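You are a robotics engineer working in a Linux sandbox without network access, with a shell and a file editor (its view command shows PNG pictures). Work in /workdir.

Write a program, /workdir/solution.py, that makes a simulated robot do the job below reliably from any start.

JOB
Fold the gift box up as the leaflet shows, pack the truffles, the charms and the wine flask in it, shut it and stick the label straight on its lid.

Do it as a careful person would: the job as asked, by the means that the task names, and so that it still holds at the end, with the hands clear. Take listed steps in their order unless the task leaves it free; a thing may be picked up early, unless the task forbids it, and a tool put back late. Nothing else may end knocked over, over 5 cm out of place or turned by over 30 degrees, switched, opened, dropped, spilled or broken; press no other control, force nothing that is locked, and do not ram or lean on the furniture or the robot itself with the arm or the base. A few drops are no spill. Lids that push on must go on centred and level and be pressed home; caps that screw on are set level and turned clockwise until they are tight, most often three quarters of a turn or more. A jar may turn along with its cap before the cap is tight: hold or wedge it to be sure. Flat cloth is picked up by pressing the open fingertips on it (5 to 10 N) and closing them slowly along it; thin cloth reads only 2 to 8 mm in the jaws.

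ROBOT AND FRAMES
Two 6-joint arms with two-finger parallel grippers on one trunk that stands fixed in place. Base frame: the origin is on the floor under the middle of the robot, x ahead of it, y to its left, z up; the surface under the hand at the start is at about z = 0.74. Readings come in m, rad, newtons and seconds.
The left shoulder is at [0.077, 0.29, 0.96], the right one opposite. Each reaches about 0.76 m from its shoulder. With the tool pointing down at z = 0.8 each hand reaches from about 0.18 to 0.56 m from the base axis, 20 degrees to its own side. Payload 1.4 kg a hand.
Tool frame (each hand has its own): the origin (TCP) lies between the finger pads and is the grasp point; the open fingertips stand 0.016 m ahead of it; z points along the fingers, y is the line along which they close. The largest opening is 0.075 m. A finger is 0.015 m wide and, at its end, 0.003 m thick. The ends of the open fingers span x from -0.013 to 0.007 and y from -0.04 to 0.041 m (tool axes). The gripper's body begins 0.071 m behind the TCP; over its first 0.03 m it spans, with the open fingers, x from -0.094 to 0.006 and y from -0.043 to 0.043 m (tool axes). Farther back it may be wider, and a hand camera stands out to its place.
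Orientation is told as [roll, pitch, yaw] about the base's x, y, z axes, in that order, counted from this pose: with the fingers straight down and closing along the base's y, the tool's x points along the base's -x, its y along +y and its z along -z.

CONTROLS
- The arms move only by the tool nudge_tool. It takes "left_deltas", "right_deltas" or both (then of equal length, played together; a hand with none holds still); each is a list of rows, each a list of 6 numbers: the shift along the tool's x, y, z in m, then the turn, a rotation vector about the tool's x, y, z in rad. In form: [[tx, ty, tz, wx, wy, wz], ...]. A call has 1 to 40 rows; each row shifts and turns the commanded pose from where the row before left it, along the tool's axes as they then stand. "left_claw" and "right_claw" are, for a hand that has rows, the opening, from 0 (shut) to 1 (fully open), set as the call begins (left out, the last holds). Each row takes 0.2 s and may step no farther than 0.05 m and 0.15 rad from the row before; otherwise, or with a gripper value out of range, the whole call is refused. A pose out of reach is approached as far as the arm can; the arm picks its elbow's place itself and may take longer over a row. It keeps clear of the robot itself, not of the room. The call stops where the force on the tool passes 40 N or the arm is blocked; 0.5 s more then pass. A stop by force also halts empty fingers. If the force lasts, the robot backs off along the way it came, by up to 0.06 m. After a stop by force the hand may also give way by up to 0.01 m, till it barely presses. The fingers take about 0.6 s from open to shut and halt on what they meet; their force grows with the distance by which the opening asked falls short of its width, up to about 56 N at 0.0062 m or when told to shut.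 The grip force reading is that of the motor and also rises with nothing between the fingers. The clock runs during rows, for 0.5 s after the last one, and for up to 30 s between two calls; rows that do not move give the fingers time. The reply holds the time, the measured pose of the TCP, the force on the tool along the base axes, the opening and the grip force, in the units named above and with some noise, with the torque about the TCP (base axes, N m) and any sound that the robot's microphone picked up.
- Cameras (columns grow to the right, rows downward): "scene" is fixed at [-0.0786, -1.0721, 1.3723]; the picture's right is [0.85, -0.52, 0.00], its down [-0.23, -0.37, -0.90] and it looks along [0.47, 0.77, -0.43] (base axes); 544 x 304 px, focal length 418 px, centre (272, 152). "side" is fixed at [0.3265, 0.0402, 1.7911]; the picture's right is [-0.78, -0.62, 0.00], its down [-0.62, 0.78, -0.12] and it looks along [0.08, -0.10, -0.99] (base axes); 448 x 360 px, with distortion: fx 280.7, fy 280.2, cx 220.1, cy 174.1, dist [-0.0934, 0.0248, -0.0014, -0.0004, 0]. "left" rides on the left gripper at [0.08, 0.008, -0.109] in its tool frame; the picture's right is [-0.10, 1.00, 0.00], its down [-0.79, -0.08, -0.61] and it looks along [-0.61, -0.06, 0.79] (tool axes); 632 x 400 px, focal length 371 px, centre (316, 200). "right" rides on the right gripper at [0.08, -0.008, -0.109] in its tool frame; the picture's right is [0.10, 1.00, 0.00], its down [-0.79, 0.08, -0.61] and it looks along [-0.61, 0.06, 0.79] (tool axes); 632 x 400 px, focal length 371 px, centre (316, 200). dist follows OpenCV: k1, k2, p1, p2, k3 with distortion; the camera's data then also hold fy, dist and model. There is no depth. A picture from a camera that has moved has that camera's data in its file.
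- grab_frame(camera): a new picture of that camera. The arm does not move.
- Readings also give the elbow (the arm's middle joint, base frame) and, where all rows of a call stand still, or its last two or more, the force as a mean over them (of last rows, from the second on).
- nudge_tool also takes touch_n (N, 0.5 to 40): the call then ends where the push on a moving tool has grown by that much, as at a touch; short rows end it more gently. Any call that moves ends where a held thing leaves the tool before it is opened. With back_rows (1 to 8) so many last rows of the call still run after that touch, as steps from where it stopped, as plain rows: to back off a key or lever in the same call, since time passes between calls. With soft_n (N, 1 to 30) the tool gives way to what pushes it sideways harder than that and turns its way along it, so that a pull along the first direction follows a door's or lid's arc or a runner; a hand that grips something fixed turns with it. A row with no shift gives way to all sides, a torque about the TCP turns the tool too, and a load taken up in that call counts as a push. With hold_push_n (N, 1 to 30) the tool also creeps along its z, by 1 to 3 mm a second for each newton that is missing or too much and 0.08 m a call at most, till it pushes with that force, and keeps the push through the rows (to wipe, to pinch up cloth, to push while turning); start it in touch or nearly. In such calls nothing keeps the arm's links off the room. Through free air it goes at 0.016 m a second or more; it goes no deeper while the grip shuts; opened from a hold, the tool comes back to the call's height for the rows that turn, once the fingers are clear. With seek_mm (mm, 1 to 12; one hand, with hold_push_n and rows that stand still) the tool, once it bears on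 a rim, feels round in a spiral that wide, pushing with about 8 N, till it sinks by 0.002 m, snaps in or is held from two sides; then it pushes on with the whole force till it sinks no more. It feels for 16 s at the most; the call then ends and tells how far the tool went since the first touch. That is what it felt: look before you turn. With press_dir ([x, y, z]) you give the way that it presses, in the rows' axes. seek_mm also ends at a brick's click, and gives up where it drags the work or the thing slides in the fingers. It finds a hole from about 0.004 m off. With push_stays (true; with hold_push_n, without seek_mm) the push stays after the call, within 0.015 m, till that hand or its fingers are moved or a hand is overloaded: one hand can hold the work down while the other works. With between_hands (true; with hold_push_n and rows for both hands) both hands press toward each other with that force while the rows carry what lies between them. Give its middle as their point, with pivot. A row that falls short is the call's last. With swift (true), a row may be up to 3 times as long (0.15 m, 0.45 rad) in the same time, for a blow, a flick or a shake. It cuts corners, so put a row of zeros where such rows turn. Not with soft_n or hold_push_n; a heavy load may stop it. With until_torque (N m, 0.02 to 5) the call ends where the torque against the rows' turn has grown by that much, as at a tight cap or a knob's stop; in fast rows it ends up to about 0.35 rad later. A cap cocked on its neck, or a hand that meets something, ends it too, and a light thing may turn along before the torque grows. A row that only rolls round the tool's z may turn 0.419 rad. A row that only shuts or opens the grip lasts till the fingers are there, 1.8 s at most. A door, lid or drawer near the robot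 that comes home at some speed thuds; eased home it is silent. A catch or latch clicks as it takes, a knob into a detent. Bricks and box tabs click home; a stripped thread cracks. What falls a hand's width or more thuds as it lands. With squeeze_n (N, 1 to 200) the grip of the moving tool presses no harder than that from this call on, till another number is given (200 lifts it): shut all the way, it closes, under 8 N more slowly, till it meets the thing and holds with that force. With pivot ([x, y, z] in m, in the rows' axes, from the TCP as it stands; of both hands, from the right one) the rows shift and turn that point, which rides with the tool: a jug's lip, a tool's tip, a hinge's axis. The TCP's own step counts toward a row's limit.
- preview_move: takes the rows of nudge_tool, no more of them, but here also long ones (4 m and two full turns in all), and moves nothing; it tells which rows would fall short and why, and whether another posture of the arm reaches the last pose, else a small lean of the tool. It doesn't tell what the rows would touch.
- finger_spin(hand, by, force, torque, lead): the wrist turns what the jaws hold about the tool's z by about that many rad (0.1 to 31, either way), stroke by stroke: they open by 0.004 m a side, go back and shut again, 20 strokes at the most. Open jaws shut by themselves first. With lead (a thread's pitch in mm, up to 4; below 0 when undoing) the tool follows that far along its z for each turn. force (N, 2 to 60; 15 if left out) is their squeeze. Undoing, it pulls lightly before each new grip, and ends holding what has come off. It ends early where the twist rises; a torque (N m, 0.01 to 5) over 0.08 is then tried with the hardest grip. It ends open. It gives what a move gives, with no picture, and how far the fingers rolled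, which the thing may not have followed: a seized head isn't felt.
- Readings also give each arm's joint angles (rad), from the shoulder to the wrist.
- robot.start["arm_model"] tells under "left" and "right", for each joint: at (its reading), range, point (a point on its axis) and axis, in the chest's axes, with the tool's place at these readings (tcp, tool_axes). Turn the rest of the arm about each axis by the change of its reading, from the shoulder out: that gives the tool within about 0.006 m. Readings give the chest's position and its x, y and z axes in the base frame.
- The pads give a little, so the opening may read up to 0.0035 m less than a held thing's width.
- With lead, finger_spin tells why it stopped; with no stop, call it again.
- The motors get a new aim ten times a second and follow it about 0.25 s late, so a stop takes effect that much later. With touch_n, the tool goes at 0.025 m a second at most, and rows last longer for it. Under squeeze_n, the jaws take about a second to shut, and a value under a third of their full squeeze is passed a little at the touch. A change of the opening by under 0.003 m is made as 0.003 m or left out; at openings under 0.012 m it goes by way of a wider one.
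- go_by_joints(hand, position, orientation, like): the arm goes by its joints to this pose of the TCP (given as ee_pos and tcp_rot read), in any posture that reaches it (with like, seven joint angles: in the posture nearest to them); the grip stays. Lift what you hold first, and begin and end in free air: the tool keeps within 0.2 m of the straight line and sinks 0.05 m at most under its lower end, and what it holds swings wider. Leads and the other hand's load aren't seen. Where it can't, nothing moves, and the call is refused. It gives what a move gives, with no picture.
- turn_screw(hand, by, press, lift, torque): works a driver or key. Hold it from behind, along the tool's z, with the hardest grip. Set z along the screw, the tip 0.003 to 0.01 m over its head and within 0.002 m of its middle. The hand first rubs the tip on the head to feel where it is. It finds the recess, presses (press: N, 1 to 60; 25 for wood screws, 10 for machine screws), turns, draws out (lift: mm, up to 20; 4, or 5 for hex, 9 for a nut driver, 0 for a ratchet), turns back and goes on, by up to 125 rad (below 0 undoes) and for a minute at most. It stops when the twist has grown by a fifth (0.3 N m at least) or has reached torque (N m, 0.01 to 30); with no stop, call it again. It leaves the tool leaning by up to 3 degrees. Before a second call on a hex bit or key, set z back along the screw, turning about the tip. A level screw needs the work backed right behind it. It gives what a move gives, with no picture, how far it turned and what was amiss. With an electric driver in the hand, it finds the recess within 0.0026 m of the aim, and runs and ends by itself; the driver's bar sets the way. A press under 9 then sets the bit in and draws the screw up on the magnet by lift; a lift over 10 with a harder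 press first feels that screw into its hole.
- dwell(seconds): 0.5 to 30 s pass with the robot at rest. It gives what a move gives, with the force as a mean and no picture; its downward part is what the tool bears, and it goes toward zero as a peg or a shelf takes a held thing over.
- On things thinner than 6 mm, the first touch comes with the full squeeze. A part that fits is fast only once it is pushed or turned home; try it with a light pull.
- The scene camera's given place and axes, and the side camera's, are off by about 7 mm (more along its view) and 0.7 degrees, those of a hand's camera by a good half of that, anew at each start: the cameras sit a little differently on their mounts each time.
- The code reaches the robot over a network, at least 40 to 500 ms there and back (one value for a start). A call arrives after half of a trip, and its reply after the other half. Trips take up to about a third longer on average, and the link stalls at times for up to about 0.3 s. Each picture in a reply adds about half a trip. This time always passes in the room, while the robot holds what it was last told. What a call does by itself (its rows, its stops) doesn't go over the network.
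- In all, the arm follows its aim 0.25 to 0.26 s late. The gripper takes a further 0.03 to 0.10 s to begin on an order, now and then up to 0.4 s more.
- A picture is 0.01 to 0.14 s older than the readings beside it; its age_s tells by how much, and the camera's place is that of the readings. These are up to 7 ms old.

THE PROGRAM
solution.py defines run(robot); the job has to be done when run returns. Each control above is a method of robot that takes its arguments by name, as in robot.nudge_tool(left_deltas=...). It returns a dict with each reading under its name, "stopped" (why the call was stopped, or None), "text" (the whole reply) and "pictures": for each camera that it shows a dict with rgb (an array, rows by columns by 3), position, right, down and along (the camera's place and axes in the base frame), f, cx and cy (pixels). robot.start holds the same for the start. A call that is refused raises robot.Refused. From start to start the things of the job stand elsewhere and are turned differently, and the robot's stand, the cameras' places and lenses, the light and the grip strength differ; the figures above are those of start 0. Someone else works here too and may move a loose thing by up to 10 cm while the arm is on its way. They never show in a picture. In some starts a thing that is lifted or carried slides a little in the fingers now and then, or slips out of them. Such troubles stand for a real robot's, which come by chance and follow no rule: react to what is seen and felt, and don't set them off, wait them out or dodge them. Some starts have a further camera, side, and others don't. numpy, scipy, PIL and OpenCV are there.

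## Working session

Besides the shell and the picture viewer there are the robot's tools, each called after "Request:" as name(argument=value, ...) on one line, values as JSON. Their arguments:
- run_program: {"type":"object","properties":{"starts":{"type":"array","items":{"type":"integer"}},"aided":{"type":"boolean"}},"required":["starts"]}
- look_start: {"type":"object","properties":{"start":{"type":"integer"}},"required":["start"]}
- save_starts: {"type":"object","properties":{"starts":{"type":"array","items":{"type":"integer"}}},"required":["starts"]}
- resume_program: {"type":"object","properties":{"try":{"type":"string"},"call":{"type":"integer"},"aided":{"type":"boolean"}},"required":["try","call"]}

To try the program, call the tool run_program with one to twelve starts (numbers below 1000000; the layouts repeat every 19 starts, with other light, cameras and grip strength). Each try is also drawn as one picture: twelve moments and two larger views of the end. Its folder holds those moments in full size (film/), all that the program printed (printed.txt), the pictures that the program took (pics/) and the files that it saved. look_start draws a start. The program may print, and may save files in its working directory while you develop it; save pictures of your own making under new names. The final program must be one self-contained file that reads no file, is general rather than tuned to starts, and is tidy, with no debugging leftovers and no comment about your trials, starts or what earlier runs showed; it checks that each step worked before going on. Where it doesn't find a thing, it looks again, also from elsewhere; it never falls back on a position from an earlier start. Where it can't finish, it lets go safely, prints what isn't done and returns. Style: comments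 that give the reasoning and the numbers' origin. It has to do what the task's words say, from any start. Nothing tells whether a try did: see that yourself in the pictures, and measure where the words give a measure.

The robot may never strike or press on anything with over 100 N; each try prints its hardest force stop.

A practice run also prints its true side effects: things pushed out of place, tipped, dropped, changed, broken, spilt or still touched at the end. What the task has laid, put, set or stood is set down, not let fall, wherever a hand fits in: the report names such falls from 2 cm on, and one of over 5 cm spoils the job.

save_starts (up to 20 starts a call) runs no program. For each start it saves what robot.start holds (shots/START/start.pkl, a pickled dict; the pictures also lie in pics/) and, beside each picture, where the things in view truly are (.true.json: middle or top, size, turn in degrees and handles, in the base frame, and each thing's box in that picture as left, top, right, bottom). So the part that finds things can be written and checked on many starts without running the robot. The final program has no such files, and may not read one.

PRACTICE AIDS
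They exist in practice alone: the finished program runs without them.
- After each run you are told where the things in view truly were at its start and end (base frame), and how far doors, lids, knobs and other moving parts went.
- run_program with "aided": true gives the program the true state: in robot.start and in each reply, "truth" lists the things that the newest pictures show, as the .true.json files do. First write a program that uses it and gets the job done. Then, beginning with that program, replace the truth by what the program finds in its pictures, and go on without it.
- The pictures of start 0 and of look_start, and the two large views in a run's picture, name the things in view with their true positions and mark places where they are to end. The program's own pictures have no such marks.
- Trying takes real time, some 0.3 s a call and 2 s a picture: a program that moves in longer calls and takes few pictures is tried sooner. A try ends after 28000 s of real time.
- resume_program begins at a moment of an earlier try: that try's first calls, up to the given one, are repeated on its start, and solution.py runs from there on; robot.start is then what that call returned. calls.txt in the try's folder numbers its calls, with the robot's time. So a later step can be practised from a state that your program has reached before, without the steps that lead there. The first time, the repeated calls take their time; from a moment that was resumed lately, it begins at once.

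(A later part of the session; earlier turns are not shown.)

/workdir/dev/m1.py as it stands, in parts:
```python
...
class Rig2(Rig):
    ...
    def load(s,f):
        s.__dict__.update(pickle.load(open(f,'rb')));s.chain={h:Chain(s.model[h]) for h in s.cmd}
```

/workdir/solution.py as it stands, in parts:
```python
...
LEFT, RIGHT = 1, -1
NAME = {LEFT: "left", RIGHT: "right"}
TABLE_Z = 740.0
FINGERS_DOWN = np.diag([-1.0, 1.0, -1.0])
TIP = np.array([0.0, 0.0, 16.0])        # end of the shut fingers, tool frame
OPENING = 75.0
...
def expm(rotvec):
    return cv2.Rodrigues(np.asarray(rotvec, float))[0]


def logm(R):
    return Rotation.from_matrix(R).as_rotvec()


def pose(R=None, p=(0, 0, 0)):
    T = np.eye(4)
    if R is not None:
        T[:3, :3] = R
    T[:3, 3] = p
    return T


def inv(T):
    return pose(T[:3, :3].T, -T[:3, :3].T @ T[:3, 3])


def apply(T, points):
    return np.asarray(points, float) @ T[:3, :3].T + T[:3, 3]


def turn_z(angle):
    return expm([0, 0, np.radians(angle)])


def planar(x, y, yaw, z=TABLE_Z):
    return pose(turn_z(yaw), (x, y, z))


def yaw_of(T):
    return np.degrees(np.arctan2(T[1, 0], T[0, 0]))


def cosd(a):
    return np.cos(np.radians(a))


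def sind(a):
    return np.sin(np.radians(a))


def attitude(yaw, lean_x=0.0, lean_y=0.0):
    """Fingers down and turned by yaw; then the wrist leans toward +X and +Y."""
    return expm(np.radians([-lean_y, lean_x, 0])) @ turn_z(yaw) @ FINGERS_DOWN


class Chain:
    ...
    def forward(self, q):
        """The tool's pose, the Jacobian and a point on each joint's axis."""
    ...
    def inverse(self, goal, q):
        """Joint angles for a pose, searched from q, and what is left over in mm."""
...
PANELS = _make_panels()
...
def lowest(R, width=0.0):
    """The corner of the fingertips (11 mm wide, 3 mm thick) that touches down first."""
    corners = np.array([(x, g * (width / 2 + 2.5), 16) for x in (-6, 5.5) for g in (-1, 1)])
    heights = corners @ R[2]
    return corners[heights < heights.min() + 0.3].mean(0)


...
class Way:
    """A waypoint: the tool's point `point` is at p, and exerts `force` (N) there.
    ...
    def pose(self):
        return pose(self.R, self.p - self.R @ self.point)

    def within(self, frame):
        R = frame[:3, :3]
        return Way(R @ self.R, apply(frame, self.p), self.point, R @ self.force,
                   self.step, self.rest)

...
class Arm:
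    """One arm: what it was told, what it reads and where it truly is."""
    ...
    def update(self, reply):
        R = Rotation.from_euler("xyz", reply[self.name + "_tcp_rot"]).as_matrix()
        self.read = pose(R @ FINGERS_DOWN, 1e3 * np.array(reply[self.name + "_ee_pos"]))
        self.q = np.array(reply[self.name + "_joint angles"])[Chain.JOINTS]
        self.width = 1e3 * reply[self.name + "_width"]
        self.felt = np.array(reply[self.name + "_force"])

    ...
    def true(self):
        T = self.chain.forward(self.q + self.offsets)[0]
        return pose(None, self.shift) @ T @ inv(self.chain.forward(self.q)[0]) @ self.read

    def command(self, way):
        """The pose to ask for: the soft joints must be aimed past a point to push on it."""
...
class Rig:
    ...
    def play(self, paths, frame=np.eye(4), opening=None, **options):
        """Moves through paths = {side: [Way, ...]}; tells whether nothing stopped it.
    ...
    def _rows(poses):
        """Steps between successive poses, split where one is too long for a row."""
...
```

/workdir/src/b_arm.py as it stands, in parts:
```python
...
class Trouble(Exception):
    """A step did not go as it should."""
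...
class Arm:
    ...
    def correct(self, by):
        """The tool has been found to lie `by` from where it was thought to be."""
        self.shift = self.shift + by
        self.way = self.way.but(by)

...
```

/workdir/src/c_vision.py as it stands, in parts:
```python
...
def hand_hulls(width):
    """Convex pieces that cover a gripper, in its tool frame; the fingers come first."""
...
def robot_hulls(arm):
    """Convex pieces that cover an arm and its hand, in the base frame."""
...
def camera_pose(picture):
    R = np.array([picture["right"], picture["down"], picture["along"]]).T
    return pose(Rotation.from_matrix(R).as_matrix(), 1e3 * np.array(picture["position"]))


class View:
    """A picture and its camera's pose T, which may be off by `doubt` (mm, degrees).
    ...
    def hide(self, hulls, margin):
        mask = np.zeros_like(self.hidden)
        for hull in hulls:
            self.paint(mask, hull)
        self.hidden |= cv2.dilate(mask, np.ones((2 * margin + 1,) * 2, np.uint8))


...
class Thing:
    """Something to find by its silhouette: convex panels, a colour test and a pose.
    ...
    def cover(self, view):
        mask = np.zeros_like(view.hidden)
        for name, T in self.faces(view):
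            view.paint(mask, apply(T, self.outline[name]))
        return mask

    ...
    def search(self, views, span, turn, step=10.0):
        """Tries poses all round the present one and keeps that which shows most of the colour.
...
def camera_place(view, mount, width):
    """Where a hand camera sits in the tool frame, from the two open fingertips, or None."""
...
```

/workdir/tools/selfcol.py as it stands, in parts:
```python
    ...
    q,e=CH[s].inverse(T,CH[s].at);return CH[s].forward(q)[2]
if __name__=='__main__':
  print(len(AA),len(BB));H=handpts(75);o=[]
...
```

```bash
cd /workdir && cat > src/d_worker.py <<'E'


# ---------------------------------------------------------------- eye and hand together

class Worker(Rig):
    """Keeps track of where the box is, and moves the hands in its frame."""

    def __init__(self, robot):
        super().__init__(robot)
        self.box = Thing(PANELS, red_card)
        self.scene = camera_pose(robot.start["pictures"]["scene"])
        self.obstacles = []             # hulls that hide the box from the scene camera
        self.holds = {}                 # side: the box frame that a holding hand keeps to
        for arm in self.arm.values():
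            arm.mount = inv(arm.read) @ camera_pose(robot.start["pictures"][arm.name])

    # ------------------------------------------------------------ moving

    def frame(self, side):
        """A hand that holds the box must not follow each new estimate, or it would drag it."""
        return self.holds.get(side, self.box.frame)

    def go(self, side, ways, opening=None, frame=None, **options):
        self.both({side: ways}, None if opening is None else {side: opening}, frame, **options)

    def both(self, paths, opening=None, frame=None, **options):
        paths = {s: [way.within(self.frame(s) if frame is None else frame) for way in path]
                 for s, path in paths.items()}
        why = self.play(paths, opening, **options)
        if why:
            raise Trouble(why)

    def wait(self, seconds):
        self.call("dwell", seconds=seconds)

    def parked(self, side):
        """Out of the other arm's way, over the tray or the feeder (base frame)."""
        return Way(attitude(-45 * side, 0, 15 * side), (310, 330 * side, TABLE_Z + 170))

    def park(self, side):
        self.go(side, [self.parked(side)], frame=np.eye(4))

    def touch(self, side, R, xy, height=0.0, point=TIP, force=10.0):
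        """Presses on something of known height, and corrects the arm's height by it."""
        arm = self.arm[side]
        for _ in range(4):
            self.go(side, [Way(R, (*xy, height + 4), point, step=12),
                           Way(R, (*xy, height), point, (0, 0, -force), step=4, rest=2)])
            T = arm.true()
            low = apply(T, lowest(T[:3, :3], arm.width))[2] - TABLE_Z
            push = max(arm.felt[2], 0)
            # The links bend by 0.13 mm a newton, which the motors don't read.
            arm.shift[2] += height - low - 0.13 * push + (push < 4)
            if push >= 4:
                return
        raise Trouble("the fingers don't find the table")

    # ------------------------------------------------------------ looking

    def view(self, side, picture=None, doubt=None):
        """A picture from a hand's camera, or with side None from the scene camera."""
        name = NAME.get(side, "scene")
        picture = picture or self.call("grab_frame", camera=name)["pictures"][name]
        if side is None:
            view = View(picture, self.scene, self.box.frame[:3, 3], doubt or (2.0, 0.2))
            view.hide([SHELF, *self.obstacles], 2)
        else:
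            arm = self.arm[side]
            T = pose(None, -arm.shift) @ arm.true()
            view = View(picture, T @ arm.mount, apply(T, TIP), doubt or (4.0, 0.7))
            view.hide([apply(T, hull) for hull in hand_hulls(arm.width)[:-2]], 6)
        for s, arm in self.arm.items():
            if s != side:
                view.hide(robot_hulls(arm), 2 if side is None else 8)
        return view

    def settle(self, side, view):
        """Takes over what a fit has found of the error in a hand's place."""
        arm = self.arm[side]
        arm.correct(view.pivot - apply(arm.true(), TIP))

    def calibrate(self):
        """Finds the blank, and from several views of it the errors of joints and cameras."""
        pictures = self.robot.start["pictures"]
        self.box.frame = planar(370, -40, 0)
        views = [self.view(s, pictures[NAME[s]], (12, 4)) for s in NAME]
        views += [self.view(None, pictures["scene"], (10, 0.8))]
        self.box.search(views, 190, 54, 12)
        self.both({s: [self.parked(s)] for s in NAME}, frame=np.eye(4))
        for _ in range(3):
            scene = self.view(None, doubt=(10, 0.8))
            self.box.search([scene], 110, 30)
            self.box.fit([scene], (30, 10), reaches=(8, 6, 4, 3, 3))
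            sights = [sight for s in NAME for sight in self.sight_blank(s)]
            if self.solve_offsets(sights) < 8:
                break
        else:
            raise Trouble("the views of the blank don't agree")
        scene = self.view(None, doubt=(12, 0.8))
        self.box.fit([scene], (0.5, 0.2), reaches=(10, 8, 6, 4, 3, 3))
        self.scene = scene.T

    def sight_blank(self, s):
        """Four views from one hand: its readings and its camera's pose over the blank."""
        arm, sights, places = self.arm[s], [], []
        guess = self.box.frame
        x, y = np.clip(guess[0, 3], 320, 400), guess[1, 3]
        for dx, dy, z, yaw, lean in ((-30, 0, 90, 0, -6), (-70, 0, 150, 0, 0),
                                     (-40, 100, 120, -35, 0), (-20, 120, 100, -70, 0)):
            self.go(s, [Way(attitude(s * yaw, lean), (dx, s * dy, z), (0, 0, 0), rest=3)],
                    OPENING, planar(x, y, yaw_of(guess) / 2))
            view = self.view(s, doubt=(10, 5))
            places.append(camera_place(view, arm.mount, arm.width))
            self.box.search([view], 60, 12, 8)
            if self.box.fit([view], (30, 10), reaches=(30, 24, 16, 10, 6, 4, 3, 3)) > 0.6:
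                sights.append((s, arm.q, arm.read, inv(self.box.frame) @ view.T))
            self.box.frame = guess
        places = [place for place in places if place is not None]
        if places:
            arm.mount[:3, 3] = np.median(places, axis=0)
        self.park(s)
        return sights

    def solve_offsets(self, sights):
        """The joint offsets and the blank's pose that explain the views; gives the worst miss."""
        guess = self.box.frame
        if min(sum(sight[0] == s for sight in sights) for s in NAME) < 3:
            return np.inf

        def unpack(x):
            offsets = {LEFT: np.radians(x[:6]), RIGHT: np.radians(x[6:12])}
            return offsets, pose(None, (*x[12:14], 0)) @ guess @ pose(turn_z(x[14]))

        def misses(x):
            offsets, blank = unpack(x)
            rows = []
            for s, q, read, camera in sights:
                chain, mount = self.arm[s].chain, self.arm[s].mount
                E = (inv(blank @ camera @ inv(mount)) @ chain.forward(q + offsets[s])[0]
                     @ inv(chain.forward(q)[0]) @ read)
                rows.append(np.r_[E[:3, 3], np.degrees(logm(E[:3, :3])) / 0.45])
            return np.array(rows)

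        # Offsets are of some 1.7 degrees; the scene camera places the blank within 10 mm.
        prior = np.r_[[1.7] * 12, 10, 10, 1.0]
        x = least_squares(lambda x: np.r_[misses(x).ravel(), x / prior], np.zeros(15)).x
        worst = np.abs(misses(x)).max()
        if worst < 8:
            offsets, self.box.frame = unpack(x)
            for s, arm in self.arm.items():
                arm.offsets = offsets[s]
                arm.q_told = arm.q + arm.offsets
                T = arm.true()
                arm.way = Way(T[:3, :3], apply(T, TIP))
        return worst
E
cat > src/x_dev.py <<'E'

import pickle,sys,io,time
np.set_printoptions(precision=1,floatmode='fixed',suppress=True,linewidth=170)
LOG=open('dbg.txt','w')
def dbg(*a): print(*a,file=LOG,flush=True)
SHORT={'front wall':('F','front'),'back wall':('B','back'),'lid':('L','lid'),'tuck flap':('T','tuck')}
for s_ in NAME:
    for n_,k_,p_ in(('front ear','fe','front ear'),('back ear','be','back ear'),('outer wall','o','outer'),('wall top','t','top'),('inner wall','i','inner'),('lid wing','w','wing')): SHORT[NAME[s_]+' '+n_]=(NAME[s_][0]+k_,(p_,s_))
CODE={v[1]:v[0] for v in SHORT.values()}
def xyy(T): return np.array([T[0,3],T[1,3],yaw_of(T)])
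def tframe(t,z=TABLE_Z): return planar(t['centre'][0]*1e3,t['centre'][1]*1e3,(t['yaw']+270)%360-180,z)
class _P(pickle.Pickler):
    def persistent_id(s,o):
        if (isinstance(o,type) or type(o).__name__=='function') and globals().get(getattr(o,'__name__',None)) is o: return o.__name__
def dump(o,f): _P(open(f,'wb')).dump(o)
def undump(f,G=None):
    class U(pickle.Unpickler):
        def persistent_load(s,n): return (G or globals())[n]
    return U(open(f,'rb')).load()
def jpg(p): return dict(p,rgb=cv2.imencode('.png',np.asarray(p['rgb']))[1])
class Hooks:
    base=0;nview=0;keep=True
    def init_dev(s): s.truth={};s.note(s.robot.start)
    def note(s,r):
        for t in r.get('truth') or []: s.truth[t['name']]=dict(t,seen=r['time_s'])
        s.now=r['time_s']
    def tang(s): return {SHORT[n[9:]][1]:t['now'] for n,t in s.truth.items() if n[9:] in SHORT}
    def ttext(s):
        o=['%s=%.0f'%(CODE[k],v) for k,v in s.tang().items() if abs(v)>1.9];t=s.truth.get('gift box')
        return ' '.join(sorted(o))+(' box(%.0f %.0f y%.0f t%.0f)'%(*xyy(tframe(t)),t['tilt']) if t else '')
    def call(s,tool,**k):
        r=super().call(tool,**k);s.reply=r;s.note(r)
        ex=[l for l in r['text'].split('\n') if not l.startswith(('left_','right_','chest','time_s','left joints','right joints','stops so far'))]
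        if ex and tool!='grab_frame': dbg('   !!',' '.join(ex)[:200])
        return r
    def view(s,side,picture=None,doubt=None):
        name=NAME.get(side,'scene');picture=picture or s.call('grab_frame',camera=name)['pictures'][name]
        if s.keep: s.nview+=1;dump(dict(side=side,pic=jpg(picture),state=s.state(),tag=getattr(s,'stage','')),'view%03d.pkl'%s.nview)
        return super().view(side,picture,doubt)
    def state(s): return {k:v for k,v in s.__dict__.items() if k not in('robot','reply')}
    def save(s,name):
        dump(s.state(),name+'.pkl');dbg('SAVED',name,'call',s.base+s.robot._n-1,'t=%.0f'%s.now)
E
cat > dev/h1.py <<'E'
class Dev(Hooks,Worker): pass
def label_att(psi,pitch,side=1):
    z=np.array([cosd(psi),sind(psi),0]);x=-side*np.array([-sind(psi),cosd(psi),0]);return expm([0,np.radians(pitch),0])@np.c_[x,np.cross(z,x),z]
def run(robot):
    g=Dev(robot);g.init_dev();so=g.solve_offsets
    def so2(S): w=so(S);dbg('sights',len(S),'worst %.1f'%w);return w
    g.stage='cal';Dev.solve_offsets=lambda s,S:so2(S);g.calibrate()
    dbg('box err',xyy(g.box.frame)-xyy(tframe(g.truth['gift box'])),*[np.degrees(a.offsets) for a in g.arm.values()],*[a.mount[:3,3] for a in g.arm.values()]);g.save('cal')
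    g.stage='park';g.view(1);g.view(-1)
    t=g.truth['truffles'];T=tframe(t);L=tframe(g.truth['label'],815);I=np.eye(4)
    g.stage='far';g.both({1:[Way(attitude(-90),(min(T[0,3],430),T[1,3]-30,TABLE_Z+190),rest=2)],-1:[Way(attitude(0),(min(L[0,3],450)-30,L[1,3],815+100),rest=2)]},frame=I);g.view(1);g.view(-1)
    g.stage='near';W=tframe(g.truth['wine flask']);W=planar(W[0,3],W[1,3],(yaw_of(W))%180-90)
    g.play({1:[Way(attitude(-90,-8),(0,0,90),rest=2).within(W)],-1:[Way(attitude(45,-20),(-40,0,110)).within(L),Way(label_att(0,55),(-65,0,50),rest=2).within(L)]},{-1:36});g.view(1);g.view(-1)
    g.stage='near2';g.play({1:[Way(attitude(-90),(0,0,60),rest=2).within(T)]});g.view(1)
    if abs(g.truth['gift box']['centre'][0]-.268)<.003:
        g.park(-1)
        for lean,w,yaw in((4,40,0),(17,40,0),(17,40,-30)):
            R=turn_z(yaw)@attitude(-90,-lean);pad=(0,-w/2,16);g.go(1,[Way(R,(300,20,TABLE_Z+40),pad)],w,I);a=g.arm[1];P=[a.told,a.command(Way(R,(300,20,TABLE_Z),pad))]
            P+=[a.command(Way(R,(x,20,TABLE_Z),pad)) for x in range(260,119,-5)]
            dbg(lean,yaw,robot.preview_move(left_deltas=g._rows(P))['text'][:330])
E
cat > tools/mk.sh <<'E'
#!/bin/sh
# mk.sh experiment.py  -> solution.py
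cd /workdir; cat src/[a-w]_*.py src/x_dev.py "$@" > solution.py; python3 -m py_compile solution.py
E
cp solution.py old/solution_v1.py; tools/mk.sh dev/h1.py
cat > v/t2.py <<'E'
import sys,pickle,json,glob,time,os
os.chdir('/workdir/v');exec(open('/workdir/solution.py').read());sys.path.insert(0,'/workdir/tools')
class Rb: pass
for k in range(19):
    r=Rb();r.start=pickle.load(open(f'/workdir/shots/{k}/start.pkl','rb'));g=Worker(r);pictures=r.start['pictures'];t0=time.time()
    T={t['name']:t for f in glob.glob(f'/workdir/shots/{k}/pics/*.true.json') for t in json.load(open(f))['things']};B=xyy(tframe(T['gift box']))
    g.box.frame=planar(370,-40,0);views=[g.view(s,pictures[NAME[s]],(12,4)) for s in NAME]+[g.view(None,pictures['scene'],(10,.8))]
    sc=g.box.search(views,190,54,12);a=xyy(g.box.frame)-B;t1=time.time()
    sn=g.view(None,pictures['scene'],(10,.8));g.box.search([sn],110,30);b=xyy(g.box.frame)-B;q=g.box.fit([sn],(30,10),reaches=(8,6,4,3,3));c=xyy(g.box.frame)-B
    v=views[1];g.box.search([v],60,12,8);q2=g.box.fit([v],(30,10),reaches=(30,24,16,10,6,4,3,3))
    print(k,a,b,c,'%.2f %.2f'%(q,q2),camera_place(v,g.arm[-1].mount,75),'%.1f %.1f'%(t1-t0,time.time()-t1))
E
python3 v/t2.py
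```

```text
0 [25.0 26.0  0.0] [25.0 26.0  0.0] [17.4  0.3 -0.0] 0.99 0.96 None 1.7 0.3
1 [  0.0 -14.0   1.0] [  0.0 -14.0   1.0] [ 3.0 -7.2 -0.5] 0.91 0.98 [  78.4   -7.8 -106.7] 1.7 0.3
2 [12.0 21.0  2.0] [12.0 21.0  2.0] [ 4.3 -4.5 -0.7] 0.92 0.97 None 1.4 0.2
3 [-2.0 -3.0 -1.0] [ 8.0 27.0 -1.0] [-2.7  8.1  0.4] 0.97 1.00 [  86.1   -7.6 -116.5] 1.8 0.3
4 [ 9.0 18.0 -1.0] [19.0 18.0 -1.0] [ 7.5  5.2 -0.5] 1.00 0.99 [  77.0   -9.3 -103.7] 2.0 0.3
5 [ 3.0  2.0 -1.0] [ 3.0 -8.0 -1.0] [  3.9 -10.2   0.3] 0.94 1.00 None 2.0 0.3
6 [ 2.0 -8.0  0.0] [ 2.0 -8.0  0.0] [ -2.4 -10.5  -0.0] 0.98 0.95 None 2.0 0.3
7 [ 1.0 10.0 -2.0] [  1.0 -20.0  -2.0] [  0.6 -10.0   0.0] 0.91 0.95 None 2.0 0.3
8 [ 3.0 -1.0 -1.0] [ 3.0 -1.0 -1.0] [ -1.5 -22.4  -0.1] 0.94 0.97 [  77.1   -3.6 -111.6] 1.5 0.3
9 [ 0.0 11.0 -1.0] [ 0.0 21.0 -1.0] [-3.6  0.2  0.4] 0.93 0.93 None 1.5 0.3
10 [-4.0 19.0 -1.0] [-14.0  19.0  -1.0] [ 1.6 -1.6  0.1] 1.00 0.94 [  72.0   -3.6 -107.1] 1.6 0.3
11 [-6.0 -3.0  2.0] [-6.0 -3.0  2.0] [ -8.2 -18.5   0.5] 0.85 0.97 None 1.6 0.3
12 [ 8.0 -3.0  3.0] [ 8.0 -3.0  3.0] [ 5.6 -0.3  0.1] 0.96 0.99 None 1.7 0.3
13 [10.0  0.0  0.0] [  0.0 -20.0   0.0] [  8.2 -10.2  -0.3] 0.91 0.99 None 1.7 0.3
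14 [-14.0  22.0  -4.0] [-4.0 22.0  2.0] [-0.8  0.2 -0.5] 0.87 0.89 None 1.6 0.3
15 [-8.0  1.0 -1.0] [-8.0 -9.0 -1.0] [ -5.5 -13.4   0.3] 0.86 0.97 [  82.1   -7.8 -107.7] 1.7 0.3
16 [-1.0 14.0 -4.0] [-1.0 14.0  2.0] [ 4.9 -5.8 -0.1] 0.93 0.98 [  83.3  -12.2 -112.3] 1.5 0.2
17 [-7.0 -3.0 -3.0] [  3.0 -13.0   3.0] [ 3.3 -2.0  0.2] 1.00 0.96 [  82.8  -10.5 -114.9] 1.6 0.3
18 [6.0 8.0 1.0] [16.0 18.0  1.0] [13.9 -1.9 -0.9] 0.90 1.00 [  79.3   -4.8 -112.0] 1.6 0.2
```

Request:
run_program(starts=[19,29,23,36], aided=true)

```text
start 19: the program crashed; ended at 5 s after 2 calls; force stops 0; side effects: none; picture: runs/073_start19/film.png
truly, at the start (base frame, m): gift box middle [0.431, -0.088, 0.741], turned -102.0 degrees; truffles middle [0.476, 0.268, 0.753], turned -105.0 degrees; gift box inside top [0.435, -0.089, 0.743], turned -102.0 degrees; charms middle [0.394, 0.29, 0.753], turned -105.0 degrees; wine flask middle [0.558, 0.246, 0.755], turned -15.0 degrees; label middle [0.502, -0.408, 0.815], turned -110.0 degrees; gift box front wall middle [0.341, -0.069, 0.741], turned to 0.0 degrees (shut 90.0, open 0.0); gift box right front ear middle [0.319, -0.182, 0.741], turned to -0.0 degrees (shut 90.0, open 0.0); gift box left front ear middle [0.366, 0.043, 0.741], turned to -0.0 degrees (shut 90.0, open 0.0); gift box left inner wall middle [0.474, 0.114, 0.741], turned to 0.0 degrees (shut 90.0, open 0.0); gift box right outer wall middle [0.404, -0.214, 0.741], turned to -0.0 degrees (shut 90.0, open 0.0); gift tray middle [0.476, 0.268, 0.746], turned -105.0 degrees; gift box left wall top middle [0.466, 0.076, 0.741], turned to 0.0 degrees (shut 90.0, open 0.0); gift box right wall top middle [0.396, -0.252, 0.741], turned to 0.0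 degrees (shut 90.0, open 0.0); gift box left outer wall middle [0.458, 0.038, 0.741], turned to -0.0 degrees (shut 90.0, open 0.0); gift box right inner wall middle [0.388, -0.29, 0.741], turned to 0.0 degrees (shut 90.0, open 0.0)
truly, at the end (base frame, m): gift box middle [0.431, -0.088, 0.741], turned -102.0 degrees; truffles middle [0.476, 0.268, 0.753], turned -105.0 degrees; gift box inside top [0.435, -0.089, 0.743], turned -102.0 degrees; charms middle [0.394, 0.29, 0.753], turned -105.0 degrees; wine flask middle [0.558, 0.246, 0.755], turned -15.0 degrees; label middle [0.502, -0.408, 0.815], turned -110.0 degrees; gift box right inner wall middle [0.388, -0.29, 0.741], turned to 0.0 degrees (shut 90.0, open 0.0); gift box right wall top middle [0.396, -0.252, 0.741], turned to 0.0 degrees (shut 90.0, open 0.0); gift box right front ear middle [0.319, -0.182, 0.741], turned to -0.0 degrees (shut 90.0, open 0.0); gift box right outer wall middle [0.404, -0.214, 0.741], turned to -0.0 degrees (shut 90.0, open 0.0); gift tray middle [0.476, 0.268, 0.746], turned -105.0 degrees; gift box right back ear middle [0.496, -0.219, 0.741], turned to 0.0 degrees (shut 90.0, open 0.0); label feeder middle [0.542, -0.423, 0.777], turned -110.0 degrees; gift box front wall middle [0.341, -0.069, 0.741], turned to 0.0 degrees (shut 90.0, open 0.0); gift box left inner wall middle [0.474, 0.114, 0.741], turned to 0.0 degrees (shut 90.0, open 0.0); door lever middle [0.089, 0.572, 1.021], turned to -0.0 degrees (shut 0.0, open 40.0)
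truly, parts that move: gift box front wall turns from 90 (shut) to 0 (open) degrees: 0 at the start, 0 to 0 on the way, 0 at the end; gift box right front ear turns from 90 (shut) to 0 (open) degrees: -0 at the start, -0 to -0 on the way, -0 at the end; gift box left front ear turns from 90 (shut) to 0 (open) degrees: -0 at the start, -0 to -0 on the way, -0 at the end; gift box left inner wall turns from 90 (shut) to 0 (open) degrees: 0 at the start, 0 to 0 on the way, 0 at the end; gift box right outer wall turns from 90 (shut) to 0 (open) degrees: -0 at the start, -0 to -0 on the way, -0 at the end; gift box left wall top turns from 90 (shut) to 0 (open) degrees: 0 at the start, 0 to 0 on the way, 0 at the end; gift box right wall top turns from 90 (shut) to 0 (open) degrees: 0 at the start, 0 to 0 on the way, 0 at the end; gift box left outer wall turns from 90 (shut) to 0 (open) degrees: -0 at the start, -0 to -0 on the way, -0 at the end
Traceback (most recent call last):
  File "solution.py", line 876, in run
    g.stage='cal';Dev.solve_offsets=lambda s,S:so2(S);g.calibrate()
                                                      ~~~~~~~~~~~^^
  File "solution.py", line 763, in calibrate
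    scene = self.view(None, doubt=(10, 0.8))
  File "solution.py", line 864, in view
    name=NAME.get(side,'scene');picture=picture or s.call('grab_frame',camera=name)['pictures'][name]
                                                   ~~~~~~^^^^^^^^^^^^^^^^^^^^^^^^^^
  File "solution.py", line 859, in call
    r=super().call(tool,**k);s.reply=r;s.note(r)
  File "solution.py", line 289, in call
    arm.update(reply)
    ~~~~~~~~~~^^^^^^^
  File "solution.py", line 237, in update
    R = Rotation.from_euler("xyz", reply[self.name + "_tcp_rot"]).as_matrix()
                                   ~~~~~^^^^^^^^^^^^^^^^^^^^^^^^
KeyError: 'left_tcp_rot'

start 29: the program crashed; ended at 5 s after 2 calls; force stops 0; side effects: none; picture: runs/073_start29/film.png
truly, at the start (base frame, m): gift box middle [0.268, -0.056, 0.741], turned -101.0 degrees; truffles middle [0.369, 0.296, 0.753], turned -98.0 degrees; gift box inside top [0.272, -0.057, 0.743], turned -101.0 degrees; charms middle [0.285, 0.308, 0.753], turned -98.0 degrees; wine flask middle [0.453, 0.283, 0.755], turned -8.0 degrees; label middle [0.306, -0.456, 0.815], turned -85.0 degrees; gift box back wall middle [0.359, -0.074, 0.741], turned to -0.0 degrees (shut 90.0, open 0.0); gift box right back ear middle [0.335, -0.187, 0.741], turned to 0.0 degrees (shut 90.0, open 0.0); gift box right outer wall middle [0.243, -0.183, 0.741], turned to -0.0 degrees (shut 90.0, open 0.0); gift box lid middle [0.447, -0.092, 0.741], turned to -0.0 degrees (shut 90.0, open 0.0); gift box left inner wall middle [0.308, 0.146, 0.741], turned to 0.0 degrees (shut 90.0, open 0.0); gift box right lid wing middle [0.426, -0.198, 0.741], turned to 0.0 degrees (shut 90.0, open 0.0); gift box right wall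 top middle [0.236, -0.221, 0.741], turned to 0.0 degrees (shut 90.0, open 0.0); gift tray middle [0.369, 0.296, 0.746], turned -98.0 degrees; gift box left wall top middle [0.301, 0.108, 0.741], turned to 0.0 degrees (shut 90.0, open 0.0); gift box front wall middle [0.178, -0.039, 0.741], turned to 0.0 degrees (shut 90.0, open 0.0)
truly, at the end (base frame, m): gift box middle [0.268, -0.056, 0.741], turned -101.0 degrees; truffles middle [0.369, 0.296, 0.753], turned -98.0 degrees; gift box inside top [0.272, -0.057, 0.743], turned -101.0 degrees; charms middle [0.285, 0.308, 0.753], turned -98.0 degrees; wine flask middle [0.453, 0.283, 0.755], turned -8.0 degrees; label middle [0.306, -0.456, 0.815], turned -85.0 degrees; gift tray middle [0.369, 0.296, 0.746], turned -98.0 degrees; label feeder middle [0.348, -0.453, 0.777], turned -85.0 degrees; gift box right inner wall middle [0.228, -0.259, 0.741], turned to 0.0 degrees (shut 90.0, open 0.0); gift box right wall top middle [0.236, -0.221, 0.741], turned to 0.0 degrees (shut 90.0, open 0.0); gift box right back ear middle [0.335, -0.187, 0.741], turned to 0.0 degrees (shut 90.0, open 0.0); gift box right outer wall middle [0.243, -0.183, 0.741], turned to -0.0 degrees (shut 90.0, open 0.0); gift box right lid wing middle [0.426, -0.198, 0.741], turned to 0.0 degrees (shut 90.0, open 0.0); gift box left inner wall middle [0.308, 0.146, 0.741], turned to 0.0 degrees (shut 90.0, open 0.0); gift box left wall top middle [0.301, 0.108, 0.741], turned to 0.0 degrees (shut 90.0, open 0.0); gift box right front ear middle [0.157, -0.152, 0.741], turned to -0.0 degrees (shut 90.0, open 0.0)
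truly, parts that move: gift box back wall turns from 90 (shut) to 0 (open) degrees: -0 at the start, -0 to -0 on the way, -0 at the end; gift box right back ear turns from 90 (shut) to 0 (open) degrees: 0 at the start, 0 to 0 on the way, 0 at the end; gift box right outer wall turns from 90 (shut) to 0 (open) degrees: -0 at the start, -0 to -0 on the way, -0 at the end; gift box lid turns from 90 (shut) to 0 (open) degrees: -0 at the start, -0 to -0 on the way, -0 at the end; gift box left inner wall turns from 90 (shut) to 0 (open) degrees: 0 at the start, 0 to 0 on the way, 0 at the end; gift box right lid wing turns from 90 (shut) to 0 (open) degrees: 0 at the start, 0 to 0 on the way, 0 at the end; gift box right wall top turns from 90 (shut) to 0 (open) degrees: 0 at the start, 0 to 0 on the way, 0 at the end; gift box left wall top turns from 90 (shut) to 0 (open) degrees: 0 at the start, 0 to 0 on the way, 0 at the end
Traceback (most recent call last):
  File "solution.py", line 876, in run
    g.stage='cal';Dev.solve_offsets=lambda s,S:so2(S);g.calibrate()
                                                      ~~~~~~~~~~~^^
  File "solution.py", line 763, in calibrate
    scene = self.view(None, doubt=(10, 0.8))
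  File "solution.py", line 864, in view
    name=NAME.get(side,'scene');picture=picture or s.call('grab_frame',camera=name)['pictures'][name]
                                                   ~~~~~~^^^^^^^^^^^^^^^^^^^^^^^^^^
  File "solution.py", line 859, in call
    r=super().call(tool,**k);s.reply=r;s.note(r)
  File "solution.py", line 289, in call
    arm.update(reply)
    ~~~~~~~~~~^^^^^^^
  File "solution.py", line 237, in update
    R = Rotation.from_euler("xyz", reply[self.name + "_tcp_rot"]).as_matrix()
                                   ~~~~~^^^^^^^^^^^^^^^^^^^^^^^^
KeyError: 'left_tcp_rot'

start 23: the program crashed; ended at 4 s after 2 calls; force stops 0; side effects: none; picture: runs/073_start23/film.png
truly, at the start (base frame, m): gift box middle [0.351, -0.128, 0.741], turned -65.0 degrees; truffles middle [0.426, 0.174, 0.753], turned -98.0 degrees; gift box inside top [0.355, -0.126, 0.743], turned -65.0 degrees; charms middle [0.342, 0.186, 0.753], turned -98.0 degrees; wine flask middle [0.51, 0.162, 0.755], turned -8.0 degrees; label middle [0.375, -0.527, 0.815], turned -105.0 degrees; gift box left inner wall middle [0.263, 0.059, 0.741], turned to 0.0 degrees (shut 90.0, open 0.0); gift box left wall top middle [0.28, 0.024, 0.741], turned to 0.0 degrees (shut 90.0, open 0.0); gift box left outer wall middle [0.296, -0.011, 0.741], turned to -0.0 degrees (shut 90.0, open 0.0); gift box right front ear middle [0.318, -0.271, 0.741], turned to -0.0 degrees (shut 90.0, open 0.0); gift box front wall middle [0.268, -0.167, 0.741], turned to 0.0 degrees (shut 90.0, open 0.0); gift box right outer wall middle [0.406, -0.245, 0.741], turned to -0.0 degrees (shut 90.0, open 0.0); gift box left back ear middle [0.384, 0.015, 0.741], turned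 to 0.0 degrees (shut 90.0, open 0.0); gift box left front ear middle [0.22, -0.062, 0.741], turned to -0.0 degrees (shut 90.0, open 0.0); gift box right wall top middle [0.422, -0.28, 0.741], turned to 0.0 degrees (shut 90.0, open 0.0); gift box right inner wall middle [0.439, -0.314, 0.741], turned to 0.0 degrees (shut 90.0, open 0.0)
truly, at the end (base frame, m): gift box middle [0.351, -0.128, 0.741], turned -65.0 degrees; truffles middle [0.426, 0.174, 0.753], turned -98.0 degrees; gift box inside top [0.355, -0.126, 0.743], turned -65.0 degrees; charms middle [0.342, 0.186, 0.753], turned -98.0 degrees; wine flask middle [0.51, 0.162, 0.755], turned -8.0 degrees; label middle [0.375, -0.527, 0.815], turned -105.0 degrees; gift box right front ear middle [0.318, -0.271, 0.741], turned to -0.0 degrees (shut 90.0, open 0.0); gift box right wall top middle [0.422, -0.28, 0.741], turned to 0.0 degrees (shut 90.0, open 0.0); gift box right inner wall middle [0.439, -0.314, 0.741], turned to 0.0 degrees (shut 90.0, open 0.0); gift box right outer wall middle [0.406, -0.245, 0.741], turned to -0.0 degrees (shut 90.0, open 0.0); gift box front wall middle [0.268, -0.167, 0.741], turned to 0.0 degrees (shut 90.0, open 0.0); gift tray middle [0.426, 0.174, 0.746], turned -98.0 degrees; label feeder middle [0.417, -0.538, 0.777], turned -105.0 degrees; gift box right back ear middle [0.482, -0.194, 0.741], turned to 0.0 degrees (shut 90.0, open 0.0); door lever middle [0.039, 0.472, 1.021], turned to -0.0 degrees (shut 0.0, open 40.0); gift box back wall middle [0.434, -0.089, 0.741], turned to -0.0 degrees (shut 90.0, open 0.0)
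truly, parts that move: gift box left inner wall turns from 90 (shut) to 0 (open) degrees: 0 at the start, 0 to 0 on the way, 0 at the end; gift box left wall top turns from 90 (shut) to 0 (open) degrees: 0 at the start, 0 to 0 on the way, 0 at the end; gift box left outer wall turns from 90 (shut) to 0 (open) degrees: -0 at the start, -0 to -0 on the way, -0 at the end; gift box right front ear turns from 90 (shut) to 0 (open) degrees: -0 at the start, -0 to -0 on the way, -0 at the end; gift box front wall turns from 90 (shut) to 0 (open) degrees: 0 at the start, 0 to 0 on the way, 0 at the end; gift box right outer wall turns from 90 (shut) to 0 (open) degrees: -0 at the start, -0 to -0 on the way, -0 at the end; gift box left back ear turns from 90 (shut) to 0 (open) degrees: 0 at the start, 0 to 0 on the way, 0 at the end; gift box left front ear turns from 90 (shut) to 0 (open) degrees: -0 at the start, -0 to -0 on the way, -0 at the end
Traceback (most recent call last):
  File "solution.py", line 876, in run
    g.stage='cal';Dev.solve_offsets=lambda s,S:so2(S);g.calibrate()
                                                      ~~~~~~~~~~~^^
  File "solution.py", line 763, in calibrate
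    scene = self.view(None, doubt=(10, 0.8))
  File "solution.py", line 864, in view
    name=NAME.get(side,'scene');picture=picture or s.call('grab_frame',camera=name)['pictures'][name]
                                                   ~~~~~~^^^^^^^^^^^^^^^^^^^^^^^^^^
  File "solution.py", line 859, in call
    r=super().call(tool,**k);s.reply=r;s.note(r)
  File "solution.py", line 289, in call
    arm.update(reply)
    ~~~~~~~~~~^^^^^^^
  File "solution.py", line 237, in update
    R = Rotation.from_euler("xyz", reply[self.name + "_tcp_rot"]).as_matrix()
                                   ~~~~~^^^^^^^^^^^^^^^^^^^^^^^^
KeyError: 'left_tcp_rot'

start 36: the program crashed; ended at 5 s after 2 calls; force stops 0; side effects: none; picture: runs/073_start36/film.png
truly, at the start (base frame, m): gift box middle [0.463, -0.119, 0.741], turned -99.0 degrees; truffles middle [0.468, 0.218, 0.753], turned -67.0 degrees; gift box inside top [0.467, -0.12, 0.743], turned -99.0 degrees; charms middle [0.39, 0.184, 0.753], turned -67.0 degrees; wine flask middle [0.547, 0.251, 0.755], turned 23.0 degrees; label middle [0.402, -0.514, 0.815], turned -127.0 degrees; gift box left front ear middle [0.391, 0.009, 0.741], turned to -0.0 degrees (shut 90.0, open 0.0); gift box right front ear middle [0.355, -0.219, 0.741], turned to -0.0 degrees (shut 90.0, open 0.0); gift box front wall middle [0.372, -0.105, 0.741], turned to 0.0 degrees (shut 90.0, open 0.0); gift tray middle [0.468, 0.218, 0.746], turned -67.0 degrees; gift box left inner wall middle [0.495, 0.085, 0.741], turned to 0.0 degrees (shut 90.0, open 0.0); gift box left wall top middle [0.489, 0.047, 0.741], turned to 0.0 degrees (shut 90.0, open 0.0); gift box left outer wall middle [0.483, 0.008, 0.741],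 turned to -0.0 degrees (shut 90.0, open 0.0); gift box right outer wall middle [0.443, -0.247, 0.741], turned to -0.0 degrees (shut 90.0, open 0.0); gift box right wall top middle [0.437, -0.285, 0.741], turned to 0.0 degrees (shut 90.0, open 0.0); gift box right inner wall middle [0.431, -0.323, 0.741], turned to 0.0 degrees (shut 90.0, open 0.0)
truly, at the end (base frame, m): gift box middle [0.463, -0.119, 0.741], turned -99.0 degrees; truffles middle [0.468, 0.218, 0.753], turned -67.0 degrees; gift box inside top [0.467, -0.12, 0.743], turned -99.0 degrees; charms middle [0.39, 0.184, 0.753], turned -67.0 degrees; wine flask middle [0.547, 0.251, 0.755], turned 23.0 degrees; label middle [0.402, -0.514, 0.815], turned -127.0 degrees; gift box right inner wall middle [0.431, -0.323, 0.741], turned to 0.0 degrees (shut 90.0, open 0.0); gift box right front ear middle [0.355, -0.219, 0.741], turned to -0.0 degrees (shut 90.0, open 0.0); gift box right wall top middle [0.437, -0.285, 0.741], turned to 0.0 degrees (shut 90.0, open 0.0); gift box right outer wall middle [0.443, -0.247, 0.741], turned to -0.0 degrees (shut 90.0, open 0.0); gift tray middle [0.468, 0.218, 0.746], turned -67.0 degrees; door lever middle [0.089, 0.472, 1.021], turned to -0.0 degrees (shut 0.0, open 40.0); label feeder middle [0.436, -0.539, 0.777], turned -127.0 degrees; gift box front wall middle [0.372, -0.105, 0.741], turned to 0.0 degrees (shut 90.0, open 0.0); gift box right back ear middle [0.534, -0.247, 0.741], turned to 0.0 degrees (shut 90.0, open 0.0); gift box left inner wall middle [0.495, 0.085, 0.741], turned to 0.0 degrees (shut 90.0, open 0.0)
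truly, parts that move: gift box left front ear turns from 90 (shut) to 0 (open) degrees: -0 at the start, -0 to -0 on the way, -0 at the end; gift box right front ear turns from 90 (shut) to 0 (open) degrees: -0 at the start, -0 to -0 on the way, -0 at the end; gift box front wall turns from 90 (shut) to 0 (open) degrees: 0 at the start, 0 to 0 on the way, 0 at the end; gift box left inner wall turns from 90 (shut) to 0 (open) degrees: 0 at the start, 0 to 0 on the way, 0 at the end; gift box left wall top turns from 90 (shut) to 0 (open) degrees: 0 at the start, 0 to 0 on the way, 0 at the end; gift box left outer wall turns from 90 (shut) to 0 (open) degrees: -0 at the start, -0 to -0 on the way, -0 at the end; gift box right outer wall turns from 90 (shut) to 0 (open) degrees: -0 at the start, -0 to -0 on the way, -0 at the end; gift box right wall top turns from 90 (shut) to 0 (open) degrees: 0 at the start, 0 to 0 on the way, 0 at the end
Traceback (most recent call last):
  File "solution.py", line 876, in run
    g.stage='cal';Dev.solve_offsets=lambda s,S:so2(S);g.calibrate()
                                                      ~~~~~~~~~~~^^
  File "solution.py", line 763, in calibrate
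    scene = self.view(None, doubt=(10, 0.8))
  File "solution.py", line 864, in view
    name=NAME.get(side,'scene');picture=picture or s.call('grab_frame',camera=name)['pictures'][name]
                                                   ~~~~~~^^^^^^^^^^^^^^^^^^^^^^^^^^
  File "solution.py", line 859, in call
    r=super().call(tool,**k);s.reply=r;s.note(r)
  File "solution.py", line 289, in call
    arm.update(reply)
    ~~~~~~~~~~^^^^^^^
  File "solution.py", line 237, in update
    R = Rotation.from_euler("xyz", reply[self.name + "_tcp_rot"]).as_matrix()
                                   ~~~~~^^^^^^^^^^^^^^^^^^^^^^^^
KeyError: 'left_tcp_rot'
```

```bash
cd /workdir; for d in $(ls -d runs/*|tail -4); do echo $d; cut -c1-420 $d/dbg.txt; done
```

```text
runs/073_start19
runs/073_start23
runs/073_start29
runs/073_start36
```

```bash
cd /workdir && python3 - <<'E'
s=open('src/d_worker.py').read()
s=s.replace('''picture or self.call("grab_frame", camera=name)["pictures"][name]''','''picture or self.robot.grab_frame(camera=name)["pictures"][name]''')
open('src/d_worker.py','w').write(s)
s=open('src/x_dev.py').read()
s=s.replace("""name=NAME.get(side,'scene');picture=picture or s.call('grab_frame',camera=name)['pictures'][name]
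""","""name=NAME.get(side,'scene')
        if not picture: r=s.robot.grab_frame(camera=name);s.note(r);picture=r['pictures'][name]
""").replace("seen=r['time_s'])","seen=r.get('time_s'))").replace("s.now=r['time_s']","s.now=r.get('time_s') or getattr(s,'now',0)")
open('src/x_dev.py','w').write(s)
E
cat > tools/fake.py <<'E'
"""kinematic stand-in for the robot: python3 tools/fake.py layout... ; runs solution.py's run()"""
import sys,os,pickle,json,glob,gc
sys.path.insert(0,'/workdir/tools');import chk
os.makedirs('/tmp/fake',exist_ok=True);os.chdir('/tmp/fake');exec(open('/workdir/solution.py').read())
class Fake:
    class Refused(Exception): pass
    def __init__(s,k):
        s.start=d=pickle.load(open(f'/workdir/shots/{k}/start.pkl','rb'));s._n=1;s.t=0;s.k=k
        s.T={t['name']:t for f in glob.glob(f'/workdir/shots/{k}/pics/*.true.json') for t in json.load(open(f))['things']};d['truth']=list(s.T.values())
        s.arm={h:Arm(h,d) for h in NAME};s.cmd={h:a.read for h,a in s.arm.items()};s.q={h:a.q for h,a in s.arm.items()};s.w={h:75. for h in NAME}
        s.X={h:inv(a.read)@camera_pose(d['pictures'][a.name]) for h,a in s.arm.items()};s.box=Thing(PANELS,red_card);s.box.frame=tframe(s.T['gift box']);s.row=lambda:None
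    def reply(s):
        s._n+=1;r=dict(stopped=None,text='',time_s=s.t,truth=s.start['truth'])
        for h,n in NAME.items():
            T=s.arm[h].chain.forward(s.q[h])[0];r.update({n+'_tcp_rot':Rotation.from_matrix(T[:3,:3]@FINGERS_DOWN.T).as_euler('xyz'),n+'_ee_pos':T[:3,3]/1e3,n+'_joint angles':np.insert(s.q[h],2,0),n+'_width':s.w[h]/1e3,n+'_force':[0,0,8]})
        return r
    def nudge_tool(s,**k):
        H=[h for h in NAME if NAME[h]+'_deltas' in k];n=len(k[NAME[H[0]]+'_deltas']);assert 0<n<=40;json.dumps(k)
        for h in NAME:
            if NAME[h]+'_claw' in k: assert h in H;s.w[h]=75*k[NAME[h]+'_claw']
        s.miss={h:0 for h in NAME}
        for i in range(n):
            for h in H:
                r=np.array(k[NAME[h]+'_deltas'][i]);assert np.linalg.norm(r[:3])<=.05 and np.linalg.norm(r[3:])<=.15,r
                s.cmd[h]=s.cmd[h]@pose(expm(r[3:]),r[:3]*1e3);s.q[h],s.miss[h]=s.arm[h].chain.inverse(s.cmd[h],s.q[h])
            s.row()
        s.t+=.2*n+.7;return s.reply()
    def dwell(s,seconds): s.t+=seconds;return s.reply()
    def preview_move(s,**k): return dict(text='ok')
    def grab_frame(s,camera):
        s._n+=1;p=dict(s.start['pictures'][camera]);T=camera_pose(p);hs=[]
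        if camera!='scene':
            h=1 if camera=='left' else -1;E=s.arm[h].chain.forward(s.q[h])[0];T=E@s.X[h];hs=[apply(E,u) for u in hand_hulls(s.w[h])[:-2]]
            p.update(right=T[:3,0],down=T[:3,1],along=T[:3,2],position=T[:3,3]/1e3)
        v=View(p,T,(0,0,0),None);v.hide(hs,0);im=np.empty(v.rgb.shape,'u1');im[:]=(190,150,120);im[s.box.cover(v)>0]=(225,90,85);im[v.hidden>0]=40;p['rgb']=im
        return dict(pictures={camera:p},text='',stopped=None)
if __name__=='__main__':
    Hooks.keep=False
    for k in sys.argv[1:]: r=Fake(int(k));run(r);print(k,'t=%.0f'%r.t)
    print(open('dbg.txt').read())
E
tools/mk.sh dev/h1.py; time python3 tools/fake.py 10 0
```

```text
10 t=42
0 t=33
   !! 
   !! 
   !! 
   !! 
   !! 
   !! 
   !! 
   !! 
   !! 
   !! 
   !! 
sights 8 worst 1.0
box err [-0.2  0.6 -0.2] [-0.1  0.3  0.2 -0.5 -0.1 -0.3] [ 0.1  0.4  0.2 -0.6  0.0  0.4] [  79.9    6.9 -112.8] [  79.9   -7.1 -112.0]
SAVED cal call 21 t=25
   !! 
   !! 
   !! 
   !! 
   !! 
4 0 ok
   !! 
17 0 ok
   !! 
17 -30 ok
   !! 
   !! 
   !! 
   !! 
   !! 
   !! 
   !! 
   !! 
   !! 
   !! 
   !! 
sights 8 worst 1.6
sights 8 worst 1.6
box err [-3.3 -6.0  0.1] [0.0 0.0 0.0 0.0 0.0 0.0] [0.0 0.0 0.0 0.0 0.0 0.0] [  80.5    7.7 -112.5] [  79.9   -8.7 -112.6]
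SAVED cal call 21 t=25
   !! 
   !! 
   !! 

real	0m9.581s
user	0m9.345s
sys	0m0.432s
```

```bash
cd /workdir && sed -i "s/for l in r\['text'\].split('\\\\n') if not l.startswith/for l in r['text'].split('\\\\n') if l and not l.startswith/" src/x_dev.py && tools/mk.sh dev/h1.py && grep -c "if l and not" solution.py
```

```text
1
```

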